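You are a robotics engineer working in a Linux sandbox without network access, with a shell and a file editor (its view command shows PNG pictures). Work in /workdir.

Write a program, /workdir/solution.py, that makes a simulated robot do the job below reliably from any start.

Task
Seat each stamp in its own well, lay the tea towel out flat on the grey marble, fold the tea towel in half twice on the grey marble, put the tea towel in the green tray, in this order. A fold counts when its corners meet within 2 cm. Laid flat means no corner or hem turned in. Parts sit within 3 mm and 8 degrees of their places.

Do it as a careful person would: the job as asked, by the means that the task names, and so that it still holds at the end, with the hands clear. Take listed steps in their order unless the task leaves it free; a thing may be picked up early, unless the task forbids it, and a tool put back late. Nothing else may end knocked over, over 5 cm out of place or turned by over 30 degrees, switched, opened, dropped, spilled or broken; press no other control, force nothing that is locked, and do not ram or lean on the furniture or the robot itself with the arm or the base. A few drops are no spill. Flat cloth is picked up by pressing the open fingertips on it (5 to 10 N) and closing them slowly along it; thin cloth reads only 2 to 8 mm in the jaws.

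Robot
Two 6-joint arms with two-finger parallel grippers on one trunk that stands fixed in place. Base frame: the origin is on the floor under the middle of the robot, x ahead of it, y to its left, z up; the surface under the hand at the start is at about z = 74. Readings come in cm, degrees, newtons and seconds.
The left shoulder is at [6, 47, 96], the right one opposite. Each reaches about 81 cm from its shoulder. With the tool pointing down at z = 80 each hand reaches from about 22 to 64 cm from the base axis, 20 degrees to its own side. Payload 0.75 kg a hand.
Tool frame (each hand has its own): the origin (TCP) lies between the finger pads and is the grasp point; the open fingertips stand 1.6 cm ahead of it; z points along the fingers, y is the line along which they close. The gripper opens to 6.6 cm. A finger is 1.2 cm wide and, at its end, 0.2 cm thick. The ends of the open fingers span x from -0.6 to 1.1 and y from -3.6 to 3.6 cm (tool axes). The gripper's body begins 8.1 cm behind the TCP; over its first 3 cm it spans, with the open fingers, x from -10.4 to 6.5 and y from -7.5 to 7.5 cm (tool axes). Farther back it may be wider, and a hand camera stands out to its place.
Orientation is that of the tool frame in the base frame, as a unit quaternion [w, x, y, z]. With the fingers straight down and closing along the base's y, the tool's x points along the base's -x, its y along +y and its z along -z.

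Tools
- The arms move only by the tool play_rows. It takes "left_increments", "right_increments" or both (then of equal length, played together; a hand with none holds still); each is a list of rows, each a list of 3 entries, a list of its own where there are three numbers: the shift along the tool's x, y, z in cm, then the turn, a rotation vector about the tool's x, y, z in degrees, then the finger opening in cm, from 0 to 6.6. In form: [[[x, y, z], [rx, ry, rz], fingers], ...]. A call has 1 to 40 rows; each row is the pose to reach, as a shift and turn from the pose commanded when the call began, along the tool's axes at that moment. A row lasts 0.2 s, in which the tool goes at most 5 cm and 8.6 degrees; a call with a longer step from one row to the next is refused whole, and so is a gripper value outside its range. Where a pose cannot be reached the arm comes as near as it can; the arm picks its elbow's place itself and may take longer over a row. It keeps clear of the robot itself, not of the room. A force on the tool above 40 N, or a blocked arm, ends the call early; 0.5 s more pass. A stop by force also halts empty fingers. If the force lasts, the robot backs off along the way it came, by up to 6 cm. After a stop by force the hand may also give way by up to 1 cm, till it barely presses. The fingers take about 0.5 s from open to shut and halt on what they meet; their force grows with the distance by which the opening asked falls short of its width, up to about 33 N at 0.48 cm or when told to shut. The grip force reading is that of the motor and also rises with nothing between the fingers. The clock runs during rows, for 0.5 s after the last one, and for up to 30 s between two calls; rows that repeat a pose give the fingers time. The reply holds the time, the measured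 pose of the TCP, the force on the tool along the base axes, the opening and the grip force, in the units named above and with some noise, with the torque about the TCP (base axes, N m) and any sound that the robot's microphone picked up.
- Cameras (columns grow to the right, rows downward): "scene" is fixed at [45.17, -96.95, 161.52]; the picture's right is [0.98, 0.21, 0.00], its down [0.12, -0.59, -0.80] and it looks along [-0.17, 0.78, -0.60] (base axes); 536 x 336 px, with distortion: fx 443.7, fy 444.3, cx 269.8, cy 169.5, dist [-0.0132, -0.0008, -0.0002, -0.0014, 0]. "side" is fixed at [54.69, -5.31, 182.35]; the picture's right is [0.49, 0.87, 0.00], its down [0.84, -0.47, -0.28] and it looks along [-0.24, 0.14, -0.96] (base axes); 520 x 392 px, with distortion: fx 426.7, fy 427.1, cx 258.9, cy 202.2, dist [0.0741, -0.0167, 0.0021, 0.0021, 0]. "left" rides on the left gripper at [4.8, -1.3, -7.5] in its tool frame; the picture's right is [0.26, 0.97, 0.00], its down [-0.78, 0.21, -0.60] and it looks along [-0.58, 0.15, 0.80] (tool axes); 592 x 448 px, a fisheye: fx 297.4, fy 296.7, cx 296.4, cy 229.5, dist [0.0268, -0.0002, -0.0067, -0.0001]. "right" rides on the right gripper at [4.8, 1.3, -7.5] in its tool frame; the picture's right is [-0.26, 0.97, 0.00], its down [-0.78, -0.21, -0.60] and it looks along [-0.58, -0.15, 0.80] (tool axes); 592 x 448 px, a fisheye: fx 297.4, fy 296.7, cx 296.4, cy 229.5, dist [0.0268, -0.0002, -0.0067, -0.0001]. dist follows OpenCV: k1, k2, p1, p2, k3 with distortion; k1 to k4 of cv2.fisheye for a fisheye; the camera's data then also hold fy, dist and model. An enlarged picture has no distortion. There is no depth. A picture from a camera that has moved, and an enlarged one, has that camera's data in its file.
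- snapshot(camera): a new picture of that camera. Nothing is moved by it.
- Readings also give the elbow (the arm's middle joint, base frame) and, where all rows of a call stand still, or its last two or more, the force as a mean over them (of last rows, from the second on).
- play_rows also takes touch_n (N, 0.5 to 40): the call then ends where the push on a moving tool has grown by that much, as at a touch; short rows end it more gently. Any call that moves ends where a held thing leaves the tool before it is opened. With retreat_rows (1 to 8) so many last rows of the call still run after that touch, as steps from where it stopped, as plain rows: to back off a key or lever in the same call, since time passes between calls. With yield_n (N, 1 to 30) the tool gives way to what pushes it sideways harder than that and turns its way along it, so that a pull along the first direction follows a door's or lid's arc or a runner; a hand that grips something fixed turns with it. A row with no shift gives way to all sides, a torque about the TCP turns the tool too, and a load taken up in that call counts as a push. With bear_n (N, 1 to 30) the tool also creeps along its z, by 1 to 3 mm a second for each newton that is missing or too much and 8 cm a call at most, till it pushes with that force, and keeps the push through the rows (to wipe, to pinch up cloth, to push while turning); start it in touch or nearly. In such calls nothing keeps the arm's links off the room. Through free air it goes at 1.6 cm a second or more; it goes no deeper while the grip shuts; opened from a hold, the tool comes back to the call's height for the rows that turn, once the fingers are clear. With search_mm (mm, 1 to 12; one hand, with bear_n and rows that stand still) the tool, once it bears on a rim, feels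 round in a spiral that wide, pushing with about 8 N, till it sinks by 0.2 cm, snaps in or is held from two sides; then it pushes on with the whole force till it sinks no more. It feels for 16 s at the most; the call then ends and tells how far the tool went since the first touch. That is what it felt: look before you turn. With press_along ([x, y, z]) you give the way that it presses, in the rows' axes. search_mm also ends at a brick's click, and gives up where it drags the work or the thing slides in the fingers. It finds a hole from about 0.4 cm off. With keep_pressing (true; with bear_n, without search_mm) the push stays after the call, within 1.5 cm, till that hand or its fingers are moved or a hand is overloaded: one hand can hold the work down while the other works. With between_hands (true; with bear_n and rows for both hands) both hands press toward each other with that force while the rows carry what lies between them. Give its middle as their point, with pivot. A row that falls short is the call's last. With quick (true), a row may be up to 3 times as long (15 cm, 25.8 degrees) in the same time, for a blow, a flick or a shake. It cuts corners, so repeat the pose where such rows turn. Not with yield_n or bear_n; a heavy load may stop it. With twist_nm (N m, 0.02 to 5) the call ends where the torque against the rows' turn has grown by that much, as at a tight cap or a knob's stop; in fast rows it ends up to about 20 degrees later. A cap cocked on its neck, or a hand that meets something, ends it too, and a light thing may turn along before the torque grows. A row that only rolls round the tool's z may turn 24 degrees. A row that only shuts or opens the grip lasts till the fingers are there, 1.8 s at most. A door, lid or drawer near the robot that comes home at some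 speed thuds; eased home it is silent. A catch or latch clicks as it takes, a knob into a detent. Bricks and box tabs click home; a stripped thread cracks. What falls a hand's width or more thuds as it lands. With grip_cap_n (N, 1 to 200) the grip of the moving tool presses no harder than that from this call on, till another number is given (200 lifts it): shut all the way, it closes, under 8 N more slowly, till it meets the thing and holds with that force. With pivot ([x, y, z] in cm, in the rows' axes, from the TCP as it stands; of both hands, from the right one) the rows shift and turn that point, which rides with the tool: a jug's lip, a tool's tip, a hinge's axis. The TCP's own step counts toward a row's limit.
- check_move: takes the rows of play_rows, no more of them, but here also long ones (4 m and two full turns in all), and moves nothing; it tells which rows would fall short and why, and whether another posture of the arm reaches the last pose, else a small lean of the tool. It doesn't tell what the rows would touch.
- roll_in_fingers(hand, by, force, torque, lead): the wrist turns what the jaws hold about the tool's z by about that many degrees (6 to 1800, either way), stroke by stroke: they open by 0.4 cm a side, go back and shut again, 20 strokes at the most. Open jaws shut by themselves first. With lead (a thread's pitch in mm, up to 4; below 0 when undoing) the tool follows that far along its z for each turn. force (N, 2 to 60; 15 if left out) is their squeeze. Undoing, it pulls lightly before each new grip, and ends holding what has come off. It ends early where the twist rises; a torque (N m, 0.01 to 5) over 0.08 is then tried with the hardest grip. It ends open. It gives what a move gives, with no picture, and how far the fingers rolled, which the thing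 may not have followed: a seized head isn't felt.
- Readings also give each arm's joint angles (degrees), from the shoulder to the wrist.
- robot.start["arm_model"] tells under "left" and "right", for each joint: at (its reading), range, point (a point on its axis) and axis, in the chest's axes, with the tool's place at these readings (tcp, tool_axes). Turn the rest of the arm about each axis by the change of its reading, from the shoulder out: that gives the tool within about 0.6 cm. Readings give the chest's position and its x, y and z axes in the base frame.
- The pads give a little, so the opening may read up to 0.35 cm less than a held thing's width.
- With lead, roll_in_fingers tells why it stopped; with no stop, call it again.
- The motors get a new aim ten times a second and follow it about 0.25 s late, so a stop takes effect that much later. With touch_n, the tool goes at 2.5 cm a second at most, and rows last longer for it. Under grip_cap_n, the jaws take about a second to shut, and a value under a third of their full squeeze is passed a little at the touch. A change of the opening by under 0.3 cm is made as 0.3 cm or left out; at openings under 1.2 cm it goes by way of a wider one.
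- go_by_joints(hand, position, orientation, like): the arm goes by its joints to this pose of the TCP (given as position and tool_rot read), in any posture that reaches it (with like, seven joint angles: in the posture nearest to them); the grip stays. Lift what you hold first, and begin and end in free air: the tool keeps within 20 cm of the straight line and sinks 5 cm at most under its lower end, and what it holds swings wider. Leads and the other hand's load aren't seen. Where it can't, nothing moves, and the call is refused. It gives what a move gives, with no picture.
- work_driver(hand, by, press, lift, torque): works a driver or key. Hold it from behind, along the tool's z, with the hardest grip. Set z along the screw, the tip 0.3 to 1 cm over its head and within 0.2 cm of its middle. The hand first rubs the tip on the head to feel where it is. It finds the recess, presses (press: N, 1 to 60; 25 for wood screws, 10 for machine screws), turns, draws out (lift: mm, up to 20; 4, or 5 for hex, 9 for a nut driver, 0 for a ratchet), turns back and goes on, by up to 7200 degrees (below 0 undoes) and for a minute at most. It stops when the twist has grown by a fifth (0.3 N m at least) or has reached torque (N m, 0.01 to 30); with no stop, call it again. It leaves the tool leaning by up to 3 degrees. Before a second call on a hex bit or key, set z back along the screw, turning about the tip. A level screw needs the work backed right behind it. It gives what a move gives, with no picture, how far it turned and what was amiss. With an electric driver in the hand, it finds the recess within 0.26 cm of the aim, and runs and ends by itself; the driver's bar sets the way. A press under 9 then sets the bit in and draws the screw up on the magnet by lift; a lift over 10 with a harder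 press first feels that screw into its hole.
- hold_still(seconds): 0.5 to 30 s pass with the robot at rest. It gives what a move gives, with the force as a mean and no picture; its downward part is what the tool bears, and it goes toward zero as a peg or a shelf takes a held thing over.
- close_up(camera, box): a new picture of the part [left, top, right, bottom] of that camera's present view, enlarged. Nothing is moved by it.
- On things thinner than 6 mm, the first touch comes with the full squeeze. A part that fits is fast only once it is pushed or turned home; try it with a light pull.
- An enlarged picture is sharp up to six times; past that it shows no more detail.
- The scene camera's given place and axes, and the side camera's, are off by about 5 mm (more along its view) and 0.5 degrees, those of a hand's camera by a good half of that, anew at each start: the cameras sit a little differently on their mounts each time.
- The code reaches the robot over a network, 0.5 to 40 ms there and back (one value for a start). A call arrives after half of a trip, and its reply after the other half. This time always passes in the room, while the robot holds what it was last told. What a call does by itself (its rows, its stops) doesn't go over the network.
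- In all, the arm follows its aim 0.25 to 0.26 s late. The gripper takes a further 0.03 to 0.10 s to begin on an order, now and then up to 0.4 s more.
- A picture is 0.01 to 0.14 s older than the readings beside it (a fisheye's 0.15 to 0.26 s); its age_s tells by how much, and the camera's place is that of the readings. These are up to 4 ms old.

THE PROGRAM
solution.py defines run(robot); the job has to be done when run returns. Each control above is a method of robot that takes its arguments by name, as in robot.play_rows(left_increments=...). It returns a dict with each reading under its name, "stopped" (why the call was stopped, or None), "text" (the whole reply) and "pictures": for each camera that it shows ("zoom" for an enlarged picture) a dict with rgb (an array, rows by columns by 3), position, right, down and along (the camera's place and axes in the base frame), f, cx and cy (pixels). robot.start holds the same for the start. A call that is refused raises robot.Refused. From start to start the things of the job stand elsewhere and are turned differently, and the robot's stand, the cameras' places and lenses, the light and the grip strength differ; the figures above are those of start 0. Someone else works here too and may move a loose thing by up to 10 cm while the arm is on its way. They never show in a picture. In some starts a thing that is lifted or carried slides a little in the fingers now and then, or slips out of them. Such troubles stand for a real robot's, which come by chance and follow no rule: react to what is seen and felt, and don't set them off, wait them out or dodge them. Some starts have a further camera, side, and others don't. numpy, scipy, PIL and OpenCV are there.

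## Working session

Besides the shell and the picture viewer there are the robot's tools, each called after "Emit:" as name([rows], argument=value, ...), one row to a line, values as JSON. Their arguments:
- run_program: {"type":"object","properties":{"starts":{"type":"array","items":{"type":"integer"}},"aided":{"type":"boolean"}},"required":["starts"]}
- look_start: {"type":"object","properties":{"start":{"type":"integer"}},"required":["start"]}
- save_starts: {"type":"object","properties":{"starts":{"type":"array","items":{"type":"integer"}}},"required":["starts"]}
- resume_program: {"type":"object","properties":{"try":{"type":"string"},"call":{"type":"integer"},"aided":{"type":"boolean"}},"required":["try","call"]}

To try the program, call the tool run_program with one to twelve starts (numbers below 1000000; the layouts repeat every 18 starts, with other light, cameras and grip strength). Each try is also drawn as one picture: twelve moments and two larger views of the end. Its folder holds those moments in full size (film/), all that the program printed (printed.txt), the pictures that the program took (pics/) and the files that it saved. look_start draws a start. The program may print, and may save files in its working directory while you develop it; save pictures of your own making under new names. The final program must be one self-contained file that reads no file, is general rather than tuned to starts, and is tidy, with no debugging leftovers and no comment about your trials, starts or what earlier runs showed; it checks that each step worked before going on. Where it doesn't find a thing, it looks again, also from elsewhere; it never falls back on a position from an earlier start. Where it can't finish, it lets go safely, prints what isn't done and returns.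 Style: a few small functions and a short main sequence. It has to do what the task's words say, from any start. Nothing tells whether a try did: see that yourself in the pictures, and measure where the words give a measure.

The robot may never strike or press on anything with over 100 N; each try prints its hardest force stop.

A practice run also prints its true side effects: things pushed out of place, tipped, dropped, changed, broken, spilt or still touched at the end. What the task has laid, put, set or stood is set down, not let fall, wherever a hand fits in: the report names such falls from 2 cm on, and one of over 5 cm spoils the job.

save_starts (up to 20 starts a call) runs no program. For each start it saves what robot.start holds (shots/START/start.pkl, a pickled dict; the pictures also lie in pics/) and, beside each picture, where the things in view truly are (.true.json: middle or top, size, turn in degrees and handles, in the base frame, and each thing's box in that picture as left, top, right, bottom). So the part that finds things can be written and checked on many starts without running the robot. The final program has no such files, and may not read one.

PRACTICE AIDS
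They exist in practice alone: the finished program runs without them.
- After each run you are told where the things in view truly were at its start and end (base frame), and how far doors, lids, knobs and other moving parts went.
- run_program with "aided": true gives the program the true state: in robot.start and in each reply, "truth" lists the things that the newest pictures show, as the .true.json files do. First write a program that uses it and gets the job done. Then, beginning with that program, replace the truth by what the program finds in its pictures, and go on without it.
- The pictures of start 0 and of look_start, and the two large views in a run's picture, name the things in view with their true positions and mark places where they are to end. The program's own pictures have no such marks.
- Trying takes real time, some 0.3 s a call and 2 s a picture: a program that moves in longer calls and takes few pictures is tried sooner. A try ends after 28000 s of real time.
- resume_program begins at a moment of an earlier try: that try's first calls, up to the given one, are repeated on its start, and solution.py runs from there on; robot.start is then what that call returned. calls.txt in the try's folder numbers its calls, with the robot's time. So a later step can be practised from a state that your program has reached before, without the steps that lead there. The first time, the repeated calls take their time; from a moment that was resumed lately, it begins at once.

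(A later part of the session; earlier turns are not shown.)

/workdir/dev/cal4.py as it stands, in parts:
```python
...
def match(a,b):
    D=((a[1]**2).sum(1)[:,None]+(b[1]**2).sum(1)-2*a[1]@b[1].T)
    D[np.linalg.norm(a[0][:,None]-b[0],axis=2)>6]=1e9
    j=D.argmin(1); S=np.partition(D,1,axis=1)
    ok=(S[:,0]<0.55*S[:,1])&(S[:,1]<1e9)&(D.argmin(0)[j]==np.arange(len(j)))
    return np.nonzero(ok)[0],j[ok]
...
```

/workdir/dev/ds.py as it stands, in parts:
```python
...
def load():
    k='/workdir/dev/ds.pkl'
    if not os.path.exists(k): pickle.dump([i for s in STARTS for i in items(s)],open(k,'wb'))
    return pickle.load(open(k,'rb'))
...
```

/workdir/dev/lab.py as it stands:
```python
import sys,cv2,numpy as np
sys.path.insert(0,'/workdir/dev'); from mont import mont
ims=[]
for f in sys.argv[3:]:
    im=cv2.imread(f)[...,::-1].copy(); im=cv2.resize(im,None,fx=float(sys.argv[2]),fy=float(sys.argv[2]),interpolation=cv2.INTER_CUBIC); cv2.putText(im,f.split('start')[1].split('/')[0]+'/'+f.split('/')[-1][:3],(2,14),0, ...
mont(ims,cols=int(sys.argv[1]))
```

```bash
cd /workdir; for s in 130 132 137 217 122 131 133 138 233; do echo "=== $s"; grep -v -E "come_down|pinch|lift|stretch|carry_edge|take_corner|take_long|let_go|find_tray|  tray|right band|trail|     line|skew" runs/085_start$s*/log.txt | sed -E 's/\[\[.*\]\]//' | cut -c1-150 | tail -16; done; ls -la --time-style=full-iso runs/085_start150 | head
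```

```text
=== 130
mode first
[66s/117] survey sides [24.09  6.05 25.09 16.36] misfit 18.58 14.39 hem 1  0.21 top 80.1
the towel slipped out of the fingers; starting anew
    set_down  80.4 MAX 36.3 01/23 36.3 32.2 03/12 21.7 19.2
[175s/582] survey sides [33.22 20.95 20.91 20.87] misfit 16.84 16.84 hem 1  0.35 top 80.4
[311s/1158] survey sides [34.31 30.08 42.59  5.25] misfit 19.19 11.52 hem -1  0.5 top 78.0
[425s/1490] survey sides [40.11 30.34 21.4  32.38] misfit 16.46 16.46 hem -1  0.73 top 76.8
    set_down  79.6 MAX 14.1 01/23 7.3 11.5 03/12 7.4 14.1
[500s/1712] survey sides [17.01 11.02 18.22 12.19] misfit 19.84 19.84 hem -1  0.18 top 79.6
[609s/2182] survey sides [43.2  20.76 36.62 23.9 ] misfit 11.07 11.07 hem 1  0.5 top 77.0
[712s/2498] survey sides [51.97 45.33  2.47 25.51] misfit 31.02 31.02 hem -1  0.59 top 76.5
time cap
=== 132
mode first
[66s/112] survey sides [21.4  13.01 21.88 17.05] misfit 16.46 16.46 hem 1  0.22 top 79.7
[210s/651] survey sides [43.43 30.94 41.85 30.15] misfit 0.86 12.18 hem 1  0.97 top 76.1
[221s/667] slide right [28.53  6.68] [ 0.  -2.2]  0.98 top 75.4
[231s/682] survey sides [42.72 30.65 42.44 30.87] misfit 0.56 12.13 hem 1  0.98 top 75.4
   note: 261.6 play_rows ['stopped in row 3 (left hand): the held thing left the tool; the commanded pose is now the measured one']
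[303s/998] see_folded sides [30.87 20.88 33.66 19.67] misfit 2.66  0.53 top 75.3 MAX 33.8 01/23 2.0 4.3 03/12 30.7 31.8
the first fold came out crooked; starting anew
    set_down  76.7 MAX 51.7 01/23 40.5 44.1 03/12 28.2 31.1
[445s/1493] survey sides [40.89 30.94 41.7  30.42] misfit 2.59 12.19 hem 1  0.92 top 76.7
[581s/1958] survey sides [40.56 29.68 41.33 16.98] misfit 10.17 11.22 hem -1  0.75 top 76.7
[679s/2277] survey sides [38.1  20.38 42.08 27.23] misfit 7.55 9.33 hem 1  0.7 top 77.2
time cap
=== 137
[214s/606] slide right [27.54  6.2 ] [ 0.8 -1.7]  0.98 top 75.1
[224s/621] survey sides [43.14 30.82 42.51 30.92] misfit 0.55 12.17 hem 1  0.98 top 75.1
[281s/832] see_folded sides [31.43 20.7  30.72 20.21] misfit 1.38  0.5 top 75.6 MAX 31.8 01/23 0.8 0.7 03/12 30.8 31.8
the first fold came out crooked; starting anew
    set_down  75.5 MAX 53.7 01/23 43.1 44.4 03/12 30.5 31.2
[418s/1385] survey sides [43.51 30.95 42.35 31.09] misfit 0.68 12.3 hem 1  0.98 top 75.5
[429s/1398] slide right [28.51  6.37] [ 0.  -2.2]  0.99 top 75.2
[440s/1412] survey sides [42.98 30.89 42.48 31.48] misfit 0.98 12.6 hem 1  0.99 top 75.2
[493s/1544] see_folded sides [31.23 20.91 30.96 20.57] misfit 1.1  0.49 top 75.6 MAX 31.7 01/23 0.8 0.4 03/12 30.8 31.7
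[540s/1708] see_folded sides [20.73 17.02 20.85 14.97] misfit 1.48  0.26 top 76.7 MAX 3.1 01/23 2.1 0.8 03/12 1.0 2.3
    set_down  78.7 MAX 24.8 01/23 11.2 2.2 03/12 24.6 15.0
[610s/1978] survey sides [20.17 18.86 23.64  4.16] misfit 20.03 17.41 hem 1  0.22 top 78.7
[756s/2513] survey sides [43.47 31.01 41.49 30.51] misfit 1.0 12.23 hem 1  0.96 top 75.5
[767s/2525] slide right [28.26  6.16] [ 0.07 -1.2 ]  0.97 top 75.2
[777s/2539] survey sides [43.45 30.95 41.92 30.77] misfit 0.76 12.19 hem 1  0.97 top 75.2
time cap
=== 217
   note: 122.5 play_rows ["right hand out of reach, approached as far as the arm can: row 3 (row 3: the arm would meet the robot's body; short by 0.6 
the fingers met something beside the towel; starting anew
    set_down  79.5 MAX 39.6 01/23 28.8 18.8 03/12 22.2 11.0
[146s/361] survey sides [33.26  9.8  35.32 11.43] misfit 15.7 7.58 hem 1  0.25 top 79.5
[247s/716] survey sides [52.84 34.8  20.34 25.71] misfit 17.28 17.28 hem -1  0.58 top 78.9
[379s/1246] survey sides [43.26 30.65 42.14 30.6 ] misfit 0.51 11.96 hem 1  0.96 top 75.7
[402s/1312] tug [ 7.12 -8.55]  0.86 top 79.0
[412s/1327] survey sides [30.32 32.5  47.31 32.52] misfit 9.6 13.4 hem 1  0.86 top 79.0
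   note: 442.5 play_rows ['right hand out of reach, approached as far as the arm can: row 3 (row 3: joint 2 at its end (1 is at the shoulder); short b
[465s/1459] see_folded sides [31.68 18.43 32.35 20.71] misfit 2.75  0.49 top 76.7 MAX 32.8 01/23 2.6 2.1 03/12 30.9 31.4
the first fold came out crooked; starting anew
    set_down  75.3 MAX 53.4 01/23 44.3 42.7 03/12 31.3 29.5
[592s/1890] survey sides [43.18 30.06 42.14 31.  ] misfit 1.15 12.23 hem 1  0.96 top 75.3
[667s/2117] survey sides [43.33 26.31 41.75 28.97] misfit 3.0 10.67 hem 1  0.88 top 76.0
[738s/2336] survey sides [43.05 25.66 41.95 25.37] misfit 3.72 8.12 hem 1  0.81 top 76.3
time cap
=== 122
[207s/619] survey sides [42.95 30.88 42.13 30.56] misfit 0.65 12.14 hem 1  0.98 top 75.1
[218s/636] slide right [28.64  6.33] [ 0.  -2.2]  0.98 top 75.0
[229s/652] survey sides [48.78 29.32 47.29 31.69] misfit 6.56 12.76 hem 1  0.98 top 75.0
[283s/843] see_folded sides [31.05 20.77 31.06 20.59] misfit 1.3  0.5 top 75.7 MAX 31.9 01/23 0.2 0.8 03/12 31.1 31.8
the first fold came out crooked; starting anew
    set_down  77.3 MAX 49.0 01/23 39.1 41.0 03/12 29.1 10.1
[391s/1273] survey sides [48.61 31.03 10.64 24.55] misfit 24.74 24.74 hem -1  0.47 top 77.3
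   note: 408.8 play_rows ['stopped in row 2 (left hand): the held thing left the tool; the commanded pose is now the measured one']
[526s/1697] survey sides [43.27 31.04 42.   30.01] misfit 0.75 12.26 hem 1  0.97 top 76.5
[537s/1715] slide right [28.53  6.78] [ 0.  -1.7]  0.96 top 76.5
[547s/1729] survey sides [42.85 30.82 41.95 30.44] misfit 0.92 12.1 hem 1  0.96 top 76.5
[602s/1900] see_folded sides [31.45 18.85 33.62 19.69] misfit 2.63  0.51 top 76.6 MAX 33.1 01/23 1.9 2.8 03/12 31.2 31.4
the first fold came out crooked; starting anew
    set_down  76.0 MAX 53.8 01/23 43.4 42.6 03/12 28.9 29.2
[744s/2354] survey sides [42.41 28.61 42.39 30.76] misfit 1.23 12.05 hem 1  0.94 top 76.0
time cap
=== 131
mode second
[68s/121] survey sides [15.09 16.85 18.74 16.3 ] misfit 21.31 21.31 hem -1  0.23 top 82.4
[206s/578] survey sides [43.15 30.34 42.92 30.94] misfit 2.24 12.18 hem 1  0.98 top 75.4
[281s/827] survey sides [42.23 30.83 43.04 31.01] misfit 0.66 12.24 hem 1  0.98 top 75.0
[292s/846] slide right [28.02  7.78] [ 0.14 -4.2 ]  0.98 top 74.8
[302s/862] survey sides [50.47 30.57 44.44 31.91] misfit 7.94 12.93 hem 1  0.98 top 74.8
[361s/1063] see_folded sides [31.3  20.71 31.13 20.68] misfit 1.02  0.5 top 75.2 MAX 31.8 01/23 0.9 0.5 03/12 31.5 31.6
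[410s/1246] see_folded sides [20.55 16.72 20.75 15.58] misfit 1.25  0.26 top 76.3 MAX 2.2 01/23 2.2 0.6 03/12 1.2 2.1
    set_down  79.8 MAX 22.1 01/23 7.5 0.9 03/12 22.1 15.4
[479s/1464] survey sides [19.53 14.32 15.86 14.81] misfit 20.72 20.72 hem -1  0.2 top 79.8
[579s/1843] survey sides [50.6  15.07 29.39 21.83] misfit 11.64 10.31 hem 1  0.43 top 77.2
[709s/2273] survey sides [43.39 31.01 41.92 30.27] misfit 0.86 12.24 hem 1  0.96 top 75.7
[721s/2288] slide right [27.83  5.84] [ 0.33 -1.2 ]  0.97 top 75.9
[731s/2302] survey sides [53.21 30.17 45.84 31.48] misfit 10.04 12.6 hem 1  0.97 top 75.9
time cap
=== 133
mode second
[68s/119] survey sides [18.53 20.28 15.36 17.83] misfit 21.11 21.11 hem -1  0.2 top 81.0
[203s/587] survey sides [43.44 31.29 42.18 30.5 ] misfit 0.84 12.45 hem 1  0.97 top 75.7
[214s/601] slide right [29.81  5.94] [ 0.  -1.2]  0.98 top 75.3
[224s/617] survey sides [43.06 31.15 42.59 30.98] misfit 0.73 12.35 hem 1  0.98 top 75.3
[279s/803] see_folded sides [31.26 20.89 31.13 20.41] misfit 1.69  0.5 top 75.3 MAX 31.7 01/23 0.5 0.7 03/12 30.9 31.7
[335s/1037] see_folded sides [20.69 17.2  20.81 15.33] misfit 1.62  0.26 top 77.2 MAX 2.1 01/23 2.1 0.5 03/12 0.7 1.8
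the towel is not where it was expected; starting anew
    set_down  77.9 MAX 27.0 01/23 5.3 2.0 03/12 27.0 24.1
[397s/1277] survey sides [24.77 19.67 13.4  20.75] misfit 22.61 22.61 hem 1  0.25 top 77.9
[505s/1592] survey sides [44.16 30.61 44.2  12.3 ] misfit 13.77 11.93 hem 1  0.51 top 78.0
[607s/1964] survey sides [48.9  28.21 23.39 20.11] misfit 14.93 14.93 hem -1  0.52 top 79.4
[744s/2389] survey sides [43.29 30.92 42.09 30.79] misfit 0.91 12.17 hem -1  0.97 top 75.4
   note: 775.0 play_rows ['right hand out of reach, approached as far as the arm can: row 3 (row 3: joint 2 at its end (1 is at the shoulder); short b
time cap
=== 138
mode second
[65s/113] survey sides [17.35 17.87 18.04 17.05] misfit 19.58 19.58 hem -1  0.21 top 81.5
[204s/593] survey sides [43.37 31.08 42.38 31.09] misfit 0.71 12.3 hem 1  0.98 top 75.1
[257s/792] see_folded sides [31.42 20.87 30.94 20.87] misfit 0.94  0.49 top 75.4 MAX 31.5 01/23 0.3 0.7 03/12 30.7 31.5
[308s/1018] see_folded sides [20.69 15.9  20.83 15.96] misfit 1.01  0.26 top 76.8 MAX 1.7 01/23 1.4 0.5 03/12 1.6 0.6
the second fold came out crooked; starting anew
    set_down  75.9 MAX 43.2 01/23 24.1 35.7 03/12 28.6 26.4
[486s/1646] survey sides [34.39 30.9  38.82 29.64] misfit 6.47 12.15 hem 1  0.8 top 75.9
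[636s/2201] survey sides [30.67 20.14 43.85 18.78] misfit 9.33 9.33 hem -1  0.41 top 78.2
    set_down  78.9 MAX 22.9 01/23 5.2 14.3 03/12 6.9 22.9
[708s/2429] survey sides [26.16 16.4  20.98 17.9 ] misfit 16.78 16.78 hem 1  0.27 top 78.9
time cap
=== 233
mode second
[68s/114] survey sides [23.52 12.76 20.49 13.33] misfit 17.17 17.17 hem 1  0.21 top 80.6
[170s/428] survey sides [43.43 10.93 41.75 30.34] misfit 14.82 11.73 hem 1  0.54 top 78.0
[301s/932] survey sides [43.05 29.21 43.03 31.31] misfit 2.36 12.47 hem 1  0.95 top 75.5
[365s/1143] survey sides [43.16 29.86 43.26 31.7 ] misfit 1.73 12.77 hem 1  0.98 top 75.1
[434s/1336] survey sides [43.07 30.57 43.48 31.18] misfit 1.51 12.37 hem 1  0.98 top 74.9
[592s/1800] survey sides [43.3  28.81 42.45 31.26] misfit 2.39 12.43 hem 1  0.95 top 76.5
[669s/2011] survey sides [42.53 29.56 44.37 31.29] misfit 2.53 12.45 hem 1  0.97 top 75.2
[742s/2218] survey sides [43.18 29.1  42.83 31.83] misfit 1.79 12.87 hem 1  0.96 top 75.2
time cap
total 1836
drwxr-xr-x   5 agent agent    4096 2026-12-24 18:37:37.992231642 +0000 .
drwxr-xr-x 239 agent agent   12288 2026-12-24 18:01:09.100151640 +0000 ..
-rw-r--r--   1 agent agent   10933 1970-01-01 00:00:00.000000000 +0000 calls.txt
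drwxr-xr-x   2 agent agent    4096 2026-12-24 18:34:51.588225560 +0000 dbg
drwxr-xr-x   2 agent agent    4096 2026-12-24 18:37:37.944231641 +0000 film
-rw-r--r--   1 agent agent 1721741 1970-01-01 00:00:00.000000000 +0000 film.png
-rw-r--r--   1 agent agent    6358 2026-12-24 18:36:01.932228131 +0000 log.txt
drwxr-xr-x   2 agent agent    4096 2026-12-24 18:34:51.365974643 +0000 pics
-rw-r--r--   1 agent agent       0 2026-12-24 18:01:08.997695856 +0000 printed.txt
```

```bash
cd /workdir; cat runs/085_start150/log.txt | sed -E 's/\[\[.*\]\]//' | cut -c1-170 | tail -42; ls runs/085_start150 runs/085_start150/pics | tail -30
```

```text
[451s/1023] carry_edge  0.98 top 76.9
[455s/1032] let_go left right  0.99 top 75.4
[465s/1047] survey sides [43.26 31.19 42.17 30.72] misfit 0.76 12.38 hem 1  0.99 top 75.4
     skew -1.7
[476s/1062] slide right [29.22  6.01] [ 0.  -1.2]  0.98 top 75.1
[489s/1082] survey sides [43.07 31.07 42.59 31.09] misfit 0.68 12.3 hem 1  0.98 top 75.1
     line [28.9  12.43] [55.74 12.89] 15
[523s/1161] pinch right spot [28.9 12.4] miss [0.8 0.9 0.3] lean 31 w 3.4 gap 0.2 roll 0.14 nearest c0 19.9 
[522s/0] pinch left spot [55.7 12.9] miss [ 0.4 -0.8  0.3] lean 12 w 3.4 gap 0.23 roll -0.18 nearest c3 19.4 
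[524s/1167] lift True [0.2, 0.23]  0.9 top 75.7
[542s/1252] let_go left right  0.5 top 75.3
[548s/1261] see_folded sides [31.28 20.73 31.18 20.53] misfit 1.31  0.5 top 75.3 MAX 31.9 01/23 0.3 0.9 03/12 31.0 31.7
[555s/1271] see_folded right band
     line [29.83  7.05] [46.82  7.74] 2
[577s/1339] pinch right spot [29.8  7.1] miss [1.  0.7 0.3] lean 19 w 6.4 gap 0.43 roll 0.2 nearest c3 12.9 
[576s/0] pinch left spot [46.8  7.7] miss [ 0.4 -0.6  0.3] lean 2 w 6.4 gap 0.4 roll 0.04 nearest c3 23.6 
[578s/1343] lift True [0.4, 0.36]  0.41 top 77.2
[593s/1413] let_go left right  0.26 top 76.8
[600s/1420] see_folded sides [20.27 15.89 20.88 15.91] misfit 1.33  0.26 top 76.8 MAX 1.5 01/23 0.3 0.6 03/12 1.2 1.5
[613s/1440] come_down left spot [25.5  3.7] yaw 74 z miss 0.7
[624s/1500] pinch left spot [25.5  3.7] miss [ 0.3 -0.3  0.6] lean 1 w 3.4 gap 0.36 roll -0.06 nearest c1 2.5 
[625s/1505] lift True [0.33]  0.25 top 78.2
[625s/1505] take_corner left (np.float64(0.51), 1, -6)
[645s/1579] trail  0.12 top 106.4
[657s] take_long_edge raised the trailing tip of the towel was not caught
the trailing tip of the towel was not caught; starting anew
[673s/1690] let_go left  0.17 top 78.3
    set_down  78.3 MAX 11.3 01/23 3.5 0.4 03/12 7.9 11.3
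[681s/1703] survey sides [15.76 13.73 17.4  13.21] misfit 20.8 20.8 hem 1  0.17 top 78.3
[701s/1741] come_down left spot [43.3  7.4] yaw 120 z miss 0.6
[708s/1781] pinch left spot [43.3  7.4] miss [ 0.6 -0.1  0.5] lean 1 w 3.4 gap 0.43 roll -0.35 nearest c1 11.8 
[710s/1788] lift True [0.4]  0.16 top 79.6
[710s/1788] take_corner left (np.float64(0.5), 1, 42)
[730s/1935] trail  0.09 top 105.9
[733s] take_long_edge raised the towel is not where it was expected
the towel is not where it was expected; starting anew
[749s/2004] let_go left  0.19 top 79.0
    set_down  79.0 MAX 6.3 01/23 3.8 2.1 03/12 6.3 4.1
[757s/2016] survey sides [21.28 14.67 15.3  15.32] misfit 21.15 21.15 hem -1  0.19 top 79.0
[777s/2058] come_down left spot [49.2  8.5] yaw 151 z miss 0.8
[785s/2092] pinch left spot [49.2  8.5] miss [ 0.2 -0.5  0.5] lean 1 w 3.4 gap 0.33 roll 0.27 nearest c3 9.5 
time cap
402_zoom.json
402_zoom.png
429_zoom.json
429_zoom.png
435_zoom.json
435_zoom.png
458_zoom.json
458_zoom.png
461_zoom.json
461_zoom.png
482_zoom.json
482_zoom.png
486_zoom.json
486_zoom.png
490_zoom.json
490_zoom.png
501_zoom.json
501_zoom.png
506_zoom.json
506_zoom.png
509_zoom.json
509_zoom.png
526_zoom.json
526_zoom.png
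536_zoom.json
536_zoom.png
541_zoom.json
541_zoom.png
544_zoom.json
544_zoom.png
```

```bash
cd /workdir; cat > /tmp/st.py <<'E'
import re,glob
rows=[]
for f in sorted(glob.glob('runs/08[0-5]_start*/log.txt')):
    prev=None; acts=[]
    for l in open(f):
        m=re.match(r'\[(\d+)s/\d+\] survey .*misfit ([\d.]+) [\d.]+ hem (-?1)\s+([\d.]+) top ([\d.]+)',l)
        if m:
            cur=(int(m[1]),float(m[2]),float(m[4]),float(m[5]))
            if prev and not any(a in('slide','tug') for a in acts):
                kind='unfold' if 'see_folded' in acts else 'corner' if 'trail' in acts else 'relay' if 'stretch' in acts else 'other'
                rows.append((kind,f[5:18],prev,cur))
            prev=cur; acts=[]
        else:
            m=re.match(r'\[[^\]]*\] (\w+)',l)
            if m: acts.append(m[1])
for kind in ('relay','corner','unfold','other'):
    r=[x for x in rows if x[0]==kind]
    print(kind,len(r),'ok',sum(x[3][1]<1.1 for x in r),'near',sum(1.1<=x[3][1]<3 for x in r))
    if kind=='relay':
        for x in r: print('  ',x[1],x[2][1:],'->',x[3][1:])
r=[x for x in rows if x[0]=='corner']
for lo,hi in((0,.3),(.3,.6),(.6,.85),(.85,1.1)):
    q=[x for x in r if lo<=x[2][2]<hi]; print('corner from',lo,hi,len(q),sum(x[3][1]<1.1 for x in q),sum(1.1<=x[3][1]<3 for x in q))
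E
python3 /tmp/st.py; ls runs/085_start233/dbg | tail -20; grep -n "" runs/085_start233/log.txt | sed -E 's/\[\[.*\]\]//' | cut -c1-150 | sed -n 45,75p
```

```text
relay 0 ok 0 near 0
corner 0 ok 0 near 0
unfold 0 ok 0 near 0
other 0 ok 0 near 0
corner from 0 0.3 0 0 0
corner from 0.3 0.6 0 0 0
corner from 0.6 0.85 0 0 0
corner from 0.85 1.1 0 0 0
021.pkl
021_take_corner.jpg
022.pkl
022_survey.jpg
023.pkl
023_take_corner.jpg
024.pkl
024_take_corner.jpg
025.pkl
025_survey.jpg
026.pkl
026_take_corner.jpg
027.pkl
027_take_corner.jpg
028.pkl
028_survey.jpg
029.pkl
029_take_corner.jpg
030.pkl
030_take_corner.jpg
45:[335s/1038] pinch left spot [27.9 31.6] miss [ 0.1 -0.   0.2] lean 0 w 3.9 gap 0.19 roll 0.42 nearest c3 2.6 
46:[336s/1043] lift True [0.19]  0.92 top 78.7
47:[336s/1043] take_corner left (np.float64(0.74), 1, -90)
48:[344s/1081] stretch 41.0 [0.19, 0.27]  0.07 top 107.9
49:[346s/1093] carry_edge  0.12 top 107.5
50:[350s/1108] carry_edge  0.81 top 84.8
51:[351s/1117] carry_edge  0.95 top 76.8
52:[355s/1127] let_go left right  0.98 top 75.1
53:[365s/1143] survey sides [43.16 29.86 43.26 31.7 ] misfit 1.73 12.77 hem 1  0.98 top 75.1
54:[378s/1162] come_down right spot [27.4 -7.5] yaw 90 z miss 0.6
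55:[381s/1173] pinch right spot [27.4 -7.5] miss [0.3 0.  0.1] lean 0 w 3.9 gap 0.76 roll -0.34 nearest c2 1.1 
56:[382s/1178] lift True [0.34]  0.95 top 78.4
57:[382s/1178] take_corner right (np.float64(0.79), -1, 90)
58:[395s/1219] come_down left spot [28.6 32.3] yaw -90 z miss 0.7
59:[403s/1250] pinch left spot [28.6 32.3] miss [ 0.1 -0.1  0.2] lean 0 w 3.9 gap 0.46 roll 0.49 nearest c3 1.7 
60:[404s/1257] lift True [0.23]  0.93 top 79.0
61:[404s/1257] take_corner left (np.float64(0.92), 1, -90)
62:[412s/1287] stretch 40.8 [0.23, 0.34]  0.07 top 108.8
63:[415s/1295] carry_edge  0.1 top 107.8
64:[418s/1305] carry_edge  0.77 top 85.7
65:[420s/1311] carry_edge  0.96 top 77.5
66:[424s/1321] let_go left right  0.98 top 74.9
67:[434s/1336] survey sides [43.07 30.57 43.48 31.18] misfit 1.51 12.37 hem 1  0.98 top 74.9
68:[448s/1354] come_down left spot [27.3 32. ] yaw -10 z miss 0.6
69:[456s/1376] pinch left spot [27.3 32. ] miss [-0.  -0.   0.2] lean 0 w 3.4 gap 0.27 roll -0.13 nearest c3 2.0 
70:[457s/1379] lift True [0.27]  0.96 top 78.0
71:[457s/1379] take_corner left (np.float64(0.74), 1, -90)
72:[475s/1426] trail  0.34 top 106.0
73:[485s/1457] come_down right spot [33.6  3.8] yaw 61 z miss 0.6
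74:[493s/1481] pinch right spot [33.6  3.8] miss [ 0.2 -0.2  0.1] lean 1 w 3.4 gap 0.11 roll -0.26 nearest c1 4.4 
75:[495s/1485] lift False [0.0]  0.34 top 106.0
```

```bash
cd /workdir; cat dev/src/d_clothsee.py; sed -E 's/\[\[.*\]\]//' runs/085_start224/log.txt | cut -c1-150 | tail -24
```

```text
# ---------------------------------------------------------------- seeing marble, tray and towel

MARBLE, TRAY, TRAY_RIM, TRAY_FLOOR = vec(38, 50), vec(27, 20.5), TABLE + 2.2, TABLE + 0.4
LENGTH, WIDTH, BLUE_STRIPE, WHITE_STRIPE = 44.0, 30.2, 3.2, 1.2
WORKTOP = vec(12, -40), vec(72, 80)
SCALE = 6

Corner = namedtuple("Corner", "score place along across sense")


def disc(radius):
    return cv2.getStructuringElement(cv2.MORPH_ELLIPSE, (2 * round(radius * SCALE) + 1,) * 2)


def largest(mask):
    parts, count = ndimage.label(mask)
    return parts == 1 + np.argmax(np.bincount(parts.ravel(), minlength=2)[1:])


def rectangle(places):
    """Middle, size and bearing of the long side of the smallest rectangle round some places."""
    middle, size, angle = cv2.minAreaRect(np.float32(places[:, :2]))
    return vec(*middle), vec(max(size), min(size)), wrap(angle + 90 * (size[1] > size[0]), 180)


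def see_marble(picture):
    """Middle of the marble, as the oblong with the best border of grey against wood, and that border's contrast."""
    points = grid(*WORKTOP, TABLE, SCALE)
    rgb = redraw(picture, points)
    warmth = np.where(rgb.max(2) > 40, np.clip(-blueness(rgb), -0.05, 0.45), 0.15)
    rows, columns = np.int32(MARBLE * SCALE)
    border = np.pad(np.pad(np.zeros((rows - 2 * SCALE, columns - 2 * SCALE)), SCALE, constant_values=-1), SCALE, constant_values=1)
    contrast = cv2.filter2D(warmth, -1, border - border.mean() * np.abs(border) / np.abs(border).mean()) / (border > 0).sum()
    return points[np.unravel_index(contrast.argmax(), contrast.shape)][:2], contrast.max()


def see_tray(picture):
    """Middle, size and bearing of the largest green thing; None if there is none."""
    points = grid(*WORKTOP, TRAY_RIM, SCALE)
    red, green, blue = np.moveaxis(np.log(cv2.GaussianBlur(redraw(picture, points), (0, 0), 1) + np.float32(8)), 2, 0)
    mask = ndimage.binary_opening((green - red > 0.17) & (blue - green < 0.3 * (green - red)), disc(0.2))
    mask &= largest(cv2.dilate(np.uint8(mask), disc(1.5)))
    return rectangle(points[mask]) if mask.sum() > 60 * SCALE ** 2 else None


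class Towel:
    """The towel on the worktop, between two corners of a box, as pictures of equal bands of that box show it."""

    def __init__(self, pictures, low, high, height=TABLE):
        self.points = grid(low, high, height + 0.1, SCALE)
        bands = map(redraw, pictures, np.array_split(self.points, len(pictures)))
        self.rgb = cv2.GaussianBlur(np.vstack(list(bands)), (0, 0), 0.7)
        level = np.log(self.rgb + np.float32(8))
        tint = np.minimum(level[..., 2] - level[..., 0], 3 * (level[..., 2] - level[..., 1]))
        grey = (np.abs(tint) < 0.25) & (self.rgb.min(2) > 40)
        cast, light = (np.median(values[grey]) if grey.any() else 0 for values in (tint, self.rgb.max(2)))
        self.hidden = ndimage.binary_opening((self.rgb.max(2) <= 0.45 * light) & (tint < cast + 0.4), disc(0.4))
        blue = ndimage.binary_opening((tint > cast + 0.25) & (level[..., 1] > level[..., 0]) & ~self.hidden, disc(0.3))
        self.shape = ndimage.binary_fill_holes(largest(cv2.morphologyEx(np.uint8(blue), cv2.MORPH_CLOSE, disc(1.2))))
        self.blue = blue & self.shape
        self.places = self.points[self.shape][:, :2]
        if len(self.places) < 5 * SCALE ** 2:
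            raise Trouble("the towel is not where it was expected")
        self.edge = max(cv2.findContours(np.uint8(self.shape), cv2.RETR_EXTERNAL, cv2.CHAIN_APPROX_NONE)[0], key=len)[:, 0, ::-1]
        self.outline = self.points[tuple(self.edge.T)][:, :2]

    def inner(self):
        """Places well inside of its outline."""
        return self.points[cv2.erode(np.uint8(self.shape), disc(2)) > 0][::7, :2]

    def corners(self, senses=(1, -1)):
        """What looks most like corners of its blue part, best first, with the ways along the long and the short side.
        The sense is 1 where the short side runs to the left of the long one."""
        u, v = np.meshgrid(np.arange(-2.9, 7, 0.4), np.arange(-1.9, 4, 0.4), indexing="ij")
        inside = (u > 0) & (v > 0)
        stripe = inside & (u % (BLUE_STRIPE + WHITE_STRIPE) < BLUE_STRIPE)
        near = np.exp(-np.hypot(u, v) / 4)
        weights = sum(share * part * near / near[part].sum() for share, part in ((1, stripe), (-0.3, inside & ~stripe), (-1.5, ~inside)))
        blue = np.pad(np.float32(self.blue), 9 * SCALE)
        covered = np.pad(np.float32(self.shape | self.hidden), 9 * SCALE, constant_values=1)
        turns, scores = list(itertools.product(range(0, 360, 6), senses)), []
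        for angle, sense in turns:
            offsets = np.int32(np.round(SCALE * (u[..., None] * way(angle) + v[..., None] * way(angle + 90 * sense) + 9)))
            scores.append(sum(image[tuple(np.moveaxis(self.edge[:, None] + offsets[part], 2, 0))] @ weights[part]
                              for image, part in ((blue, inside), (covered, ~inside))))
        scores, places, found = np.array(scores), self.outline, []
        while scores.max() > 0.3:
            turn, spot = np.unravel_index(scores.argmax(), scores.shape)
            angle, sense = turns[turn]
            found.append(Corner(scores.max(), places[spot], way(angle), way(angle + 90 * sense), sense))
            scores[:, norm(places - places[spot]) < 4] = 0
        return found

    def frame(self, facing=90):
        """Middle and size of the rectangle round its blue part, and the ways along the long and the short side."""
        middle, size, angle = rectangle(self.places)
        angle = wrap(angle - facing, 180) + facing
        return middle, size, way(angle), way(angle - 90)

    def quadrilateral(self, facing=90):
        """Where straight lines along its four sides meet, in order round it, a long side first."""
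        middle, size, along, across = self.frame(facing)
        lines = []
        for out, (reach, half) in zip((along, across, -along, -across), itertools.cycle((size / 2, size[::-1] / 2))):
            side = way(bearing(out) + 90)
            depth, place = (self.outline - middle) @ out, (self.outline - middle) @ side
            near = (depth > max(reach - 4, 0)) & (np.abs(place) < half - 2)
            slope, offset = np.polyfit(place[near], depth[near], 1) if near.sum() > 10 else (0, reach)
            lines.append(np.r_[out - slope * side, offset])
        return np.array([middle + np.linalg.solve([a[:2], b[:2]], [a[2], b[2]]) for a, b in zip(lines, np.roll(lines, -1, 0))])

    def misfit(self, length, width):
        """By how many cm, at worst, it differs from a whole rectangle of this size."""
        tips = self.quadrilateral()
        sides = norm(np.roll(tips, -1, 0) - tips) - [length, width, length, width]
        bulges = [cv2.pointPolygonTest(np.float32(tips), place.tolist(), True) for place in self.outline[::3]]
        return max(np.abs(sides).max() / 1.3, np.abs(bulges).max(), max(norm(self.outline - tip).min() for tip in tips))

    def colours(self, places):
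        rows, columns = np.moveaxis((places - self.points[0, 0, :2]) * SCALE, -1, 0).astype(np.float32)
        return np.log(cv2.remap(self.rgb, columns, rows, cv2.INTER_LINEAR) + np.float32(8))

    def hem_end(self):
        """1 if, lying flat, it has its white hem at the left end, else -1."""
        a, b, c, d = self.quadrilateral()
        unlike = []
        for ends, out in (((a, d), unit(a - b)), ((b, c), unit(b - a))):
            line = np.linspace(*ends, 60)[3:-3, None]
            beyond, stripe = (self.colours(line + np.outer(start + vec(0.4, 0.6, 0.8), out)) for start in (0, -BLUE_STRIPE - WHITE_STRIPE))
            unlike.append(np.abs(beyond - stripe).mean())
        return 1 if unlike[0] < unlike[1] else -1

    def stripe_way(self, point, roughly, within=12):
        """The way in which the stripes run near a point."""
        smooth = cv2.GaussianBlur(np.float32(self.blue), (0, 0), 2)
        slopes = np.gradient(smooth, axis=0) + 1j * np.gradient(smooth, axis=1)
        near = (norm(self.points[..., :2] - point) < within) & (cv2.erode(np.uint8(self.shape), disc(1)) > 0)
        angle = np.degrees(np.angle(-(slopes[near] ** 2).sum())) / 2
        return way(bearing(roughly) + wrap(angle - bearing(roughly), 180))

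    def skew(self):
        """By how many degrees its stripes are turned to the left from square to its long sides."""
        a, b, c, d = self.quadrilateral()
        return np.degrees(np.arcsin(unit(a - b + d - c) @ self.stripe_way(self.places.mean(0), [1, 0], LENGTH)))

    def white_stripe(self, point, along):
        """The place on the middle line of the white stripe that is nearest to a point."""
        offsets = self.points[self.blue][:, :2] - point
        phases = offsets[norm(offsets) < 6.6] @ along * 2 * np.pi / (BLUE_STRIPE + WHITE_STRIPE)
        taper = np.cos(norm(offsets[norm(offsets) < 6.6]) / 6.6 * np.pi / 2)
        return point + along * np.angle(-taper @ np.exp(1j * phases)) * (BLUE_STRIPE + WHITE_STRIPE) / (2 * np.pi)

    def end_of(self, point, out):
        """Where a line from a point leaves it."""
        band = self.places[np.abs((self.places - point) @ way(bearing(out) + 90)) < 2.2]
        if len(band) < 5 * SCALE ** 2:
            raise Trouble("the towel is no longer where it was")
        return point + out * np.percentile((band - point) @ out, 99)
[632s/0] pinch left spot [54.9  3.8] miss [ 0.8 -0.5  0.5] lean 28 w 3.4 gap 0.29 roll -0.73 nearest c1 20.1 
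[634s/2025] lift True [0.25, 0.29]  0.9 top 75.9
[652s/2103] let_go left right  0.5 top 76.0
[657s/2111] see_folded sides [30.45 20.61 31.35 20.63] misfit 1.42  0.5 top 76.0 MAX 31.5 01/23 1.5 1.0 03/12 31.1 31.3
[671s/2132] come_down left spot [ 30.6 -12.4] yaw 80 z miss 0.6
[681s/2177] pinch left spot [ 30.6 -12.4] miss [ 0.3 -0.4  0.2] lean 22 w 3.4 gap 0.29 roll 0.12 nearest c3 2.4 
[682s/2183] lift True [0.29]  0.48 top 78.1
[682s/2183] take_corner left (np.float64(0.53), 1, 0)
[701s/2247] trail  0.29 top 105.5
[712s/2278] come_down right spot [36.7  0.7] yaw 57 z miss 0.9
[715s/2294] pinch right spot [36.7  0.7] miss [-0.2  0.2  0.2] lean 1 w 3.4 gap 0.18 roll 0.2 nearest c1 4.6 
[717s/2300] lift True [0.18]  0.29 top 105.5
[726s/2338] stretch 45.2 [0.29, 0.18]  0.16 top 108.2
[734s/2381] carry_edge  0.58 top 78.8
[737s/2393] let_go right  0.61 top 78.8
[745s/2420] let_go left  0.62 top 79.6
[745s/2420] take_long_edge False
the first fold came out crooked; starting anew
    set_down  79.6 MAX 48.6 01/23 42.8 38.9 03/12 27.2 13.6
[759s/2441] survey sides [44.13 11.6  43.54 28.24] misfit 14.31 10.11 hem 1  0.62 top 79.6
[770s/2452] come_down right spot [ 47.8 -18.3] yaw 34 z miss 2.2
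[774s/2465] pinch right spot [ 47.8 -18.3] miss [-0.1  0.3  0.2] lean 1 w 5.5 gap 0.25 roll -0.0 nearest c1 0.8 
[776s/2468] lift True [0.25]  0.61 top 79.2
time cap
```

```bash
cd /workdir; sed -i 's/hem (-?1)\\s+(\[\\d.\]+) top/hem (-?1).*? ([\\d.]+) top/' /tmp/st.py; grep -n "re.match" /tmp/st.py; python3 /tmp/st.py; python3 dev/lab.py 3 1 runs/085_start233/dbg/*_survey.jpg
```

```text
6:        m=re.match(r'\[(\d+)s/\d+\] survey .*misfit ([\d.]+) [\d.]+ hem (-?1).*? ([\d.]+) top ([\d.]+)',l)
14:            m=re.match(r'\[[^\]]*\] (\w+)',l)
relay 8 ok 2 near 4
   084_start226/ (3.07, 0.93, 76.1) -> (0.77, 0.98, 75.6)
   085_start131/ (2.24, 0.98, 75.4) -> (0.66, 0.98, 75.0)
   085_start217/ (1.15, 0.96, 75.3) -> (3.0, 0.88, 76.0)
   085_start217/ (3.0, 0.88, 76.0) -> (3.72, 0.81, 76.3)
   085_start233/ (2.36, 0.95, 75.5) -> (1.73, 0.98, 75.1)
   085_start233/ (1.73, 0.98, 75.1) -> (1.51, 0.98, 74.9)
   085_start233/ (2.39, 0.95, 76.5) -> (2.53, 0.97, 75.2)
   085_start233/ (2.53, 0.97, 75.2) -> (1.79, 0.96, 75.2)
corner 119 ok 31 near 26
unfold 14 ok 1 near 3
other 14 ok 0 near 0
corner from 0 0.3 78 19 19
corner from 0.3 0.6 31 10 4
corner from 0.6 0.85 5 1 0
corner from 0.85 1.1 5 1 3
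```

View /tmp/a.png

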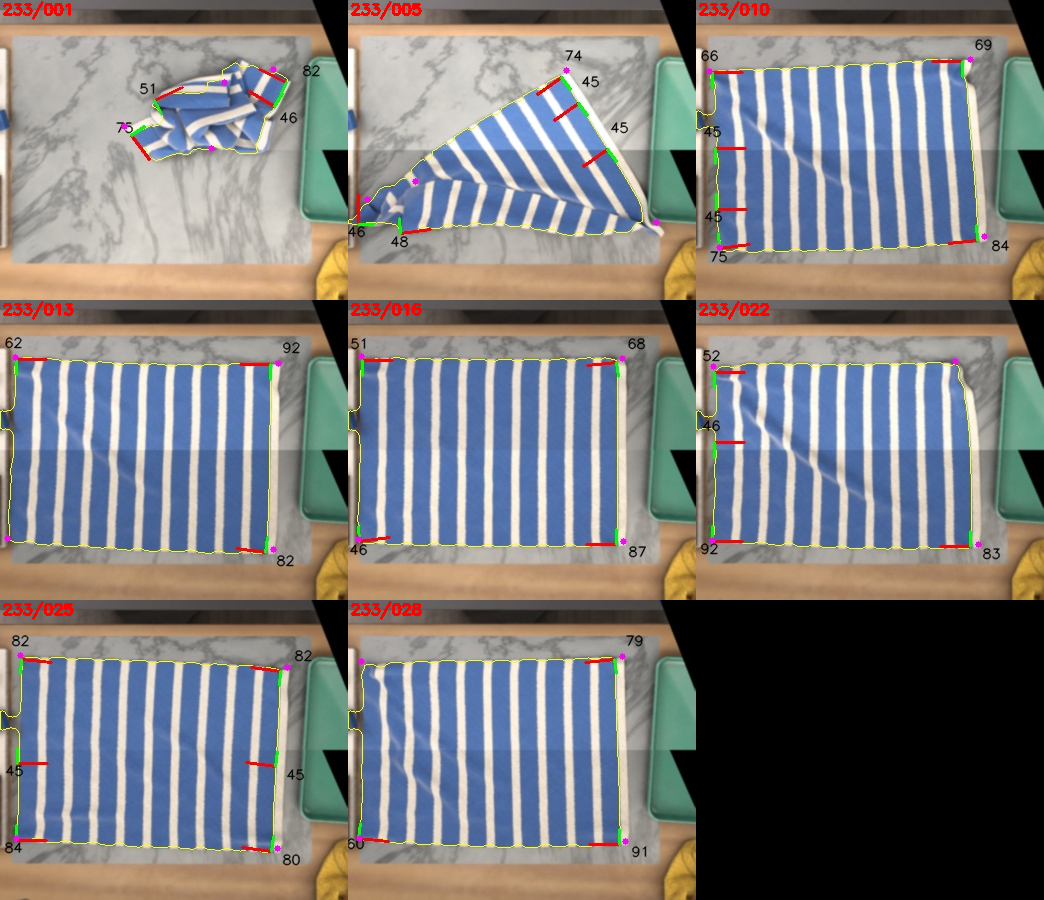

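```bash
cd /workdir; cat > /tmp/g.py <<'E'
import re,glob
rows=[]
for f in sorted(glob.glob('runs/08[0-5]_start*/log.txt')+glob.glob('runs/07[6-9]_start*/log.txt')):
    flat=half=None; tops=None
    for l in open(f):
        m=re.match(r'\[(\d+)s/\d+\] survey .*misfit ([\d.]+)',l)
        if m: flat=float(m[2])
        m=re.match(r'\[(\d+)s/\d+\] see_folded sides \[([^\]]*)\] misfit ([\d.]+).*? ([\d.]+) top ([\d.]+) MAX ([\d.]+) 01/23 ([\d.]+) ([\d.]+) 03/12 ([\d.]+) ([\d.]+)',l)
        if m:
            if float(m[4])>0.38: half=(float(m[3]),float(m[7]),float(m[8]))
            else: rows.append((float(m[3]),float(m[6]),f[5:17],m[2],flat,half,m.group(7,8,9,10)))
for r in sorted(rows)[:48]: print(r)
E
python3 /tmp/g.py; python3 - <<'E'
import json,glob
seen={}
for f in sorted(glob.glob('/workdir/shots/*/pics/*scene*.true.json')):
    s=int(f.split('/')[3]); 
    if s%18 in seen: continue
    d=json.load(open(f)); seen[s%18]=d
d=seen[0]; print(str(d)[:1500])
E
```

```text
(0.81, 2.2, '082_start46/', '21.19 15.74 20.95 15.32', 0.66, (1.03, 11.7, 0.7), ('1.6', '1.1', '2.2', '1.5'))
(0.84, 2.2, '080_start109', '20.94 15.98 20.91 15.88', 4.29, (1.0, 0.4, 0.9), ('0.3', '1.9', '1.7', '2.2'))
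(0.97, 1.7, '080_start117', '20.74 15.85 20.83 15.81', 8.14, (1.14, 0.2, 0.7), ('0.8', '0.3', '1.0', '1.7'))
(1.01, 1.7, '085_start138', '20.69 15.9  20.83 15.96', 0.71, (0.94, 0.3, 0.7), ('1.4', '0.5', '1.6', '0.6'))
(1.01, 2.7, '082_start123', '20.73 16.42 20.75 15.22', 0.66, (1.2, 0.5, 0.9), ('0.9', '1.7', '1.4', '1.8'))
(1.04, 1.4, '082_start120', '20.73 15.63 20.65 16.03', 0.76, (1.09, 0.4, 0.6), ('1.4', '0.6', '1.1', '0.6'))
(1.05, 1.7, '083_start132', '20.64 15.72 20.87 15.09', 0.64, (1.31, 0.3, 0.8), ('1.0', '1.4', '0.9', '0.6'))
(1.06, 1.7, '083_start137', '20.82 16.03 20.63 15.64', 0.69, (1.04, 0.5, 0.7), ('0.7', '1.7', '1.0', '0.4'))
(1.06, 2.3, '077_start86/', '20.62 15.59 20.71 15.64', 6.11, (1.83, 1.6, 0.6), ('2.3', '0.4', '1.3', '1.8'))
(1.07, 1.4, '083_start133', '20.61 16.27 20.62 15.4 ', 0.63, (1.08, 0.5, 0.7), ('1.4', '0.6', '0.8', '1.2'))
(1.08, 3.7, '080_start111', '21.05 15.69 21.65 15.27', 7.41, (1.7, 2.6, 0.6), ('3.6', '1.5', '1.4', '3.7'))
(1.12, 1.6, '084_start233', '20.86 15.53 20.55 15.82', 0.77, (1.23, 0.7, 0.6), ('0.9', '0.6', '1.3', '1.0'))
(1.13, 1.5, '080_start118', '20.53 15.8  20.67 15.52', 0.8, (1.47, 0.9, 0.6), ('1.2', '1.4', '1.1', '0.7'))
(1.14, 1.3, '082_start122', '20.94 15.42 20.52 15.73', 7.08, (1.09, 0.4, 0.6), ('0.8', '0.7', '1.3', '0.3'))
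(1.14, 1.8, '083_start130', '20.87 16.13 20.52 15.4 ', 0.65, (0.99, 0.4, 1.0), ('0.5', '1.8', '0.8', '0.6'))
(1.14, 3.0, '082_start134', '20.86 16.59 20.64 16.09', 1.03, (1.2, 1.5, 2.5), ('0.6', '3.0', '1.6', '1.8'))
(1.15, 3.9, '080_start112', '20.51 14.19 21.21 15.75', 0.98, (1.01, 0.2, 3.5), ('1.0', '3.8', '3.4', '0.7'))
(1.18, 1.6, '083_start131', '20.46 16.6  20.81 15.19', 7.95, (1.53, 0.3, 1.0), ('1.4', '1.5', '0.8', '0.4'))
(1.19, 1.4, '083_start124', '21.13 14.96 20.45 15.9 ', 9.54, (1.31, 0.6, 0.8), ('1.2', '0.6', '1.4', '0.7'))
(1.19, 3.3, '084_start230', '20.65 16.64 20.73 16.34', 0.66, (1.25, 0.6, 0.9), ('2.9', '1.5', '2.2', '1.0'))
(1.23, 3.2, '080_start119', '20.84 16.67 20.41 15.55', 1.34, (1.01, 0.2, 0.5), ('3.2', '1.3', '1.7', '0.6'))
(1.25, 2.2, '085_start131', '20.55 16.72 20.75 15.58', 7.94, (1.02, 0.9, 0.5), ('2.2', '0.6', '1.2', '2.1'))
(1.26, 2.1, '079_start51/', '20.36 15.24 20.56 16.44', 0.87, (1.13, 0.7, 1.4), ('1.0', '2.1', '2.1', '1.2'))
(1.27, 2.5, '079_start93/', '20.83 16.75 20.67 15.27', 9.1, (1.03, 1.0, 0.8), ('0.7', '1.9', '1.6', '1.8'))
(1.27, 2.6, '083_start129', '20.35 16.32 20.44 15.83', 8.43, (1.69, 0.7, 0.7), ('2.6', '0.9', '1.1', '2.6'))
(1.27, 4.6, '080_start115', '20.35 16.69 21.54 16.16', 0.96, (1.37, 6.5, 2.2), ('2.0', '4.6', '3.4', '2.5'))
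(1.28, 2.1, '084_start123', '20.39 16.67 23.21 14.32', 1.25, (1.51, 1.1, 0.5), ('1.7', '0.5', '1.9', '1.4'))
(1.3, 2.7, '082_start114', '20.72 16.79 20.89 15.44', 1.22, (1.28, 0.4, 0.4), ('2.1', '0.2', '0.7', '2.7'))
(1.31, 2.3, '077_start76/', '21.03 16.49 20.29 15.69', 1.13, (1.29, 0.8, 0.3), ('1.8', '0.6', '0.7', '1.8'))
(1.33, 1.5, '085_start150', '20.27 15.89 20.88 15.91', 0.68, (1.31, 0.3, 0.9), ('0.3', '0.6', '1.2', '1.5'))
(1.33, 3.0, '082_start119', '20.81 16.83 20.79 15.62', 0.75, (0.97, 0.4, 0.9), ('1.2', '1.7', '1.4', '1.8'))
(1.35, 4.3, '077_start82/', '20.81 16.85 20.89 15.8 ', 0.73, (2.17, 2.2, 2.5), ('1.9', '4.3', '3.3', '2.9'))
(1.36, 3.1, '076_start61/', '20.28 16.19 21.44 15.4 ', 1.07, (1.62, 0.7, 0.5), ('1.1', '0.8', '2.2', '2.8'))
(1.39, 2.2, '082_start117', '20.81 16.04 20.2  16.11', 8.19, (1.31, 0.3, 0.7), ('1.3', '2.2', '0.8', '0.4'))
(1.42, 4.5, '084_start226', '20.39 16.95 20.45 15.52', 0.61, (1.49, 4.3, 1.3), ('4.5', '0.8', '1.2', '4.1'))
(1.48, 2.5, '083_start138', '20.61 17.02 21.04 15.56', 0.7, (0.86, 0.4, 0.9), ('0.7', '1.7', '1.2', '1.9'))
(1.48, 3.1, '085_start137', '20.73 17.02 20.85 14.97', 0.98, (1.1, 0.8, 0.4), ('2.1', '0.8', '1.0', '2.3'))
(1.51, 2.0, '077_start75/', '20.85 16.2  20.03 15.65', 8.4, (1.6, 0.6, 0.8), ('1.4', '1.8', '0.8', '0.6'))
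(1.51, 3.2, '083_start135', '20.04 15.91 21.74 16.02', 9.99, (1.16, 0.8, 0.7), ('1.9', '0.7', '1.6', '2.9'))
(1.54, 2.4, '077_start78/', '20.3  15.81 20.87 14.66', 0.68, (2.09, 1.0, 0.3), ('1.5', '0.5', '2.2', '1.4'))
(1.62, 2.1, '085_start133', '20.69 17.2  20.81 15.33', 0.73, (1.69, 0.5, 0.7), ('2.1', '0.5', '0.7', '1.8'))
(1.62, 2.7, '084_start224', '20.7  15.8  22.19 16.73', 0.98, (1.82, 1.0, 1.8), ('2.0', '1.4', '1.1', '2.7'))
(1.67, 2.7, '076_start66/', '20.88 16.84 20.84 15.67', 1.01, (1.05, 0.9, 0.5), ('2.2', '2.3', '0.9', '0.5'))
(1.72, 3.7, '079_start46/', '20.58 17.34 20.83 14.36', 0.96, (1.5, 0.6, 1.0), ('1.7', '1.6', '2.1', '2.0'))
(1.78, 3.9, '079_start97/', '20.86 17.41 20.75 15.51', 1.18, (1.8, 0.8, 0.6), ('3.8', '0.7', '0.4', '3.3'))
(1.8, 2.1, '079_start49/', '20.46 17.26 22.44 14.68', 0.69, (1.43, 1.0, 0.9), ('1.8', '0.9', '1.4', '0.6'))
(1.93, 4.3, '082_start115', '22.22 16.22 22.28 16.24', 1.18, (1.66, 1.2, 2.0), ('2.1', '2.2', '1.4', '4.3'))
(1.95, 4.9, '077_start81/', '19.96 16.15 22.25 15.71', 9.05, (2.98, 1.8, 3.1), ('1.8', '4.7', '4.9', '1.3'))
{'time_s': 0.0, 'things': [{'name': 'round biscuit stamp', 'centre': [28.8, -30.0, 77.2], 'size': [3.5, 3.5, 4.4], 'yaw': -2.0, 'tilt': 0, 'foot_top_z': [75.0, 79.4], 'box': [256, 271, 271, 291]}, {'name': 'square biscuit stamp', 'centre': [34.5, -14.3, 77.2], 'size': [3.1, 3.1, 4.4], 'yaw': -65.0, 'tilt': 0, 'foot_top_z': [75.0, 79.4], 'box': [290, 229, 304, 248]}, {'name': 'six-sided biscuit stamp', 'centre': [33.1, -20.7, 77.2], 'size': [3.9, 3.4, 4.4], 'yaw': -178.0, 'tilt': 0, 'foot_top_z': [75.0, 79.4], 'box': [280, 245, 295, 265]}, {'name': 'oval biscuit stamp', 'centre': [40.5, -20.7, 77.2], 'size': [2.7, 4.3, 4.4], 'yaw': -116.0, 'tilt': 0, 'foot_top_z': [75.0, 79.4], 'box': [308, 250, 324, 269]},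 {'name': 'three-sided biscuit stamp', 'centre': [35.0, -29.0, 77.2], 'size': [4.3, 3.8, 4.4], 'yaw': -125.0, 'tilt': 0, 'foot_top_z': [75.0, 79.4], 'box': [277, 271, 294, 291]}, {'name': 'diamond biscuit stamp', 'centre': [27.0, -23.3, 77.2], 'size': [5.2, 3.4, 4.4], 'yaw': 98.0, 'tilt': 0, 'foot_top_z': [75.0, 79.4], 'box': [256, 249, 269, 272]}, {'name': 'oblong biscuit stamp', 'centre': [41.7, -14.4, 77.2], 'size': [4.2, 2.4, 4.4], 'yaw': 112.0, 'tilt': 0, 'foot_top_z': [75.0, 79.4], 'box': [317, 233, 331, 253]}, {'name': 'tea towel', 'centre': [40.2, 24.0, 75.6], 'corners': [[30.2, 30.5, 74.2], [40.7, 9.8, 74.1], [46.6, 13.8, 74.1], [43.4, 34.8, 75.3]], 'top_z': 79.0, 'own_corners': [[40.7, 9.8, 74.1], [46.1, 22.7, 74.1], [33.3, 34.6, 74.1], [37.0, 27.4, 76.8]], 'lies_o
```

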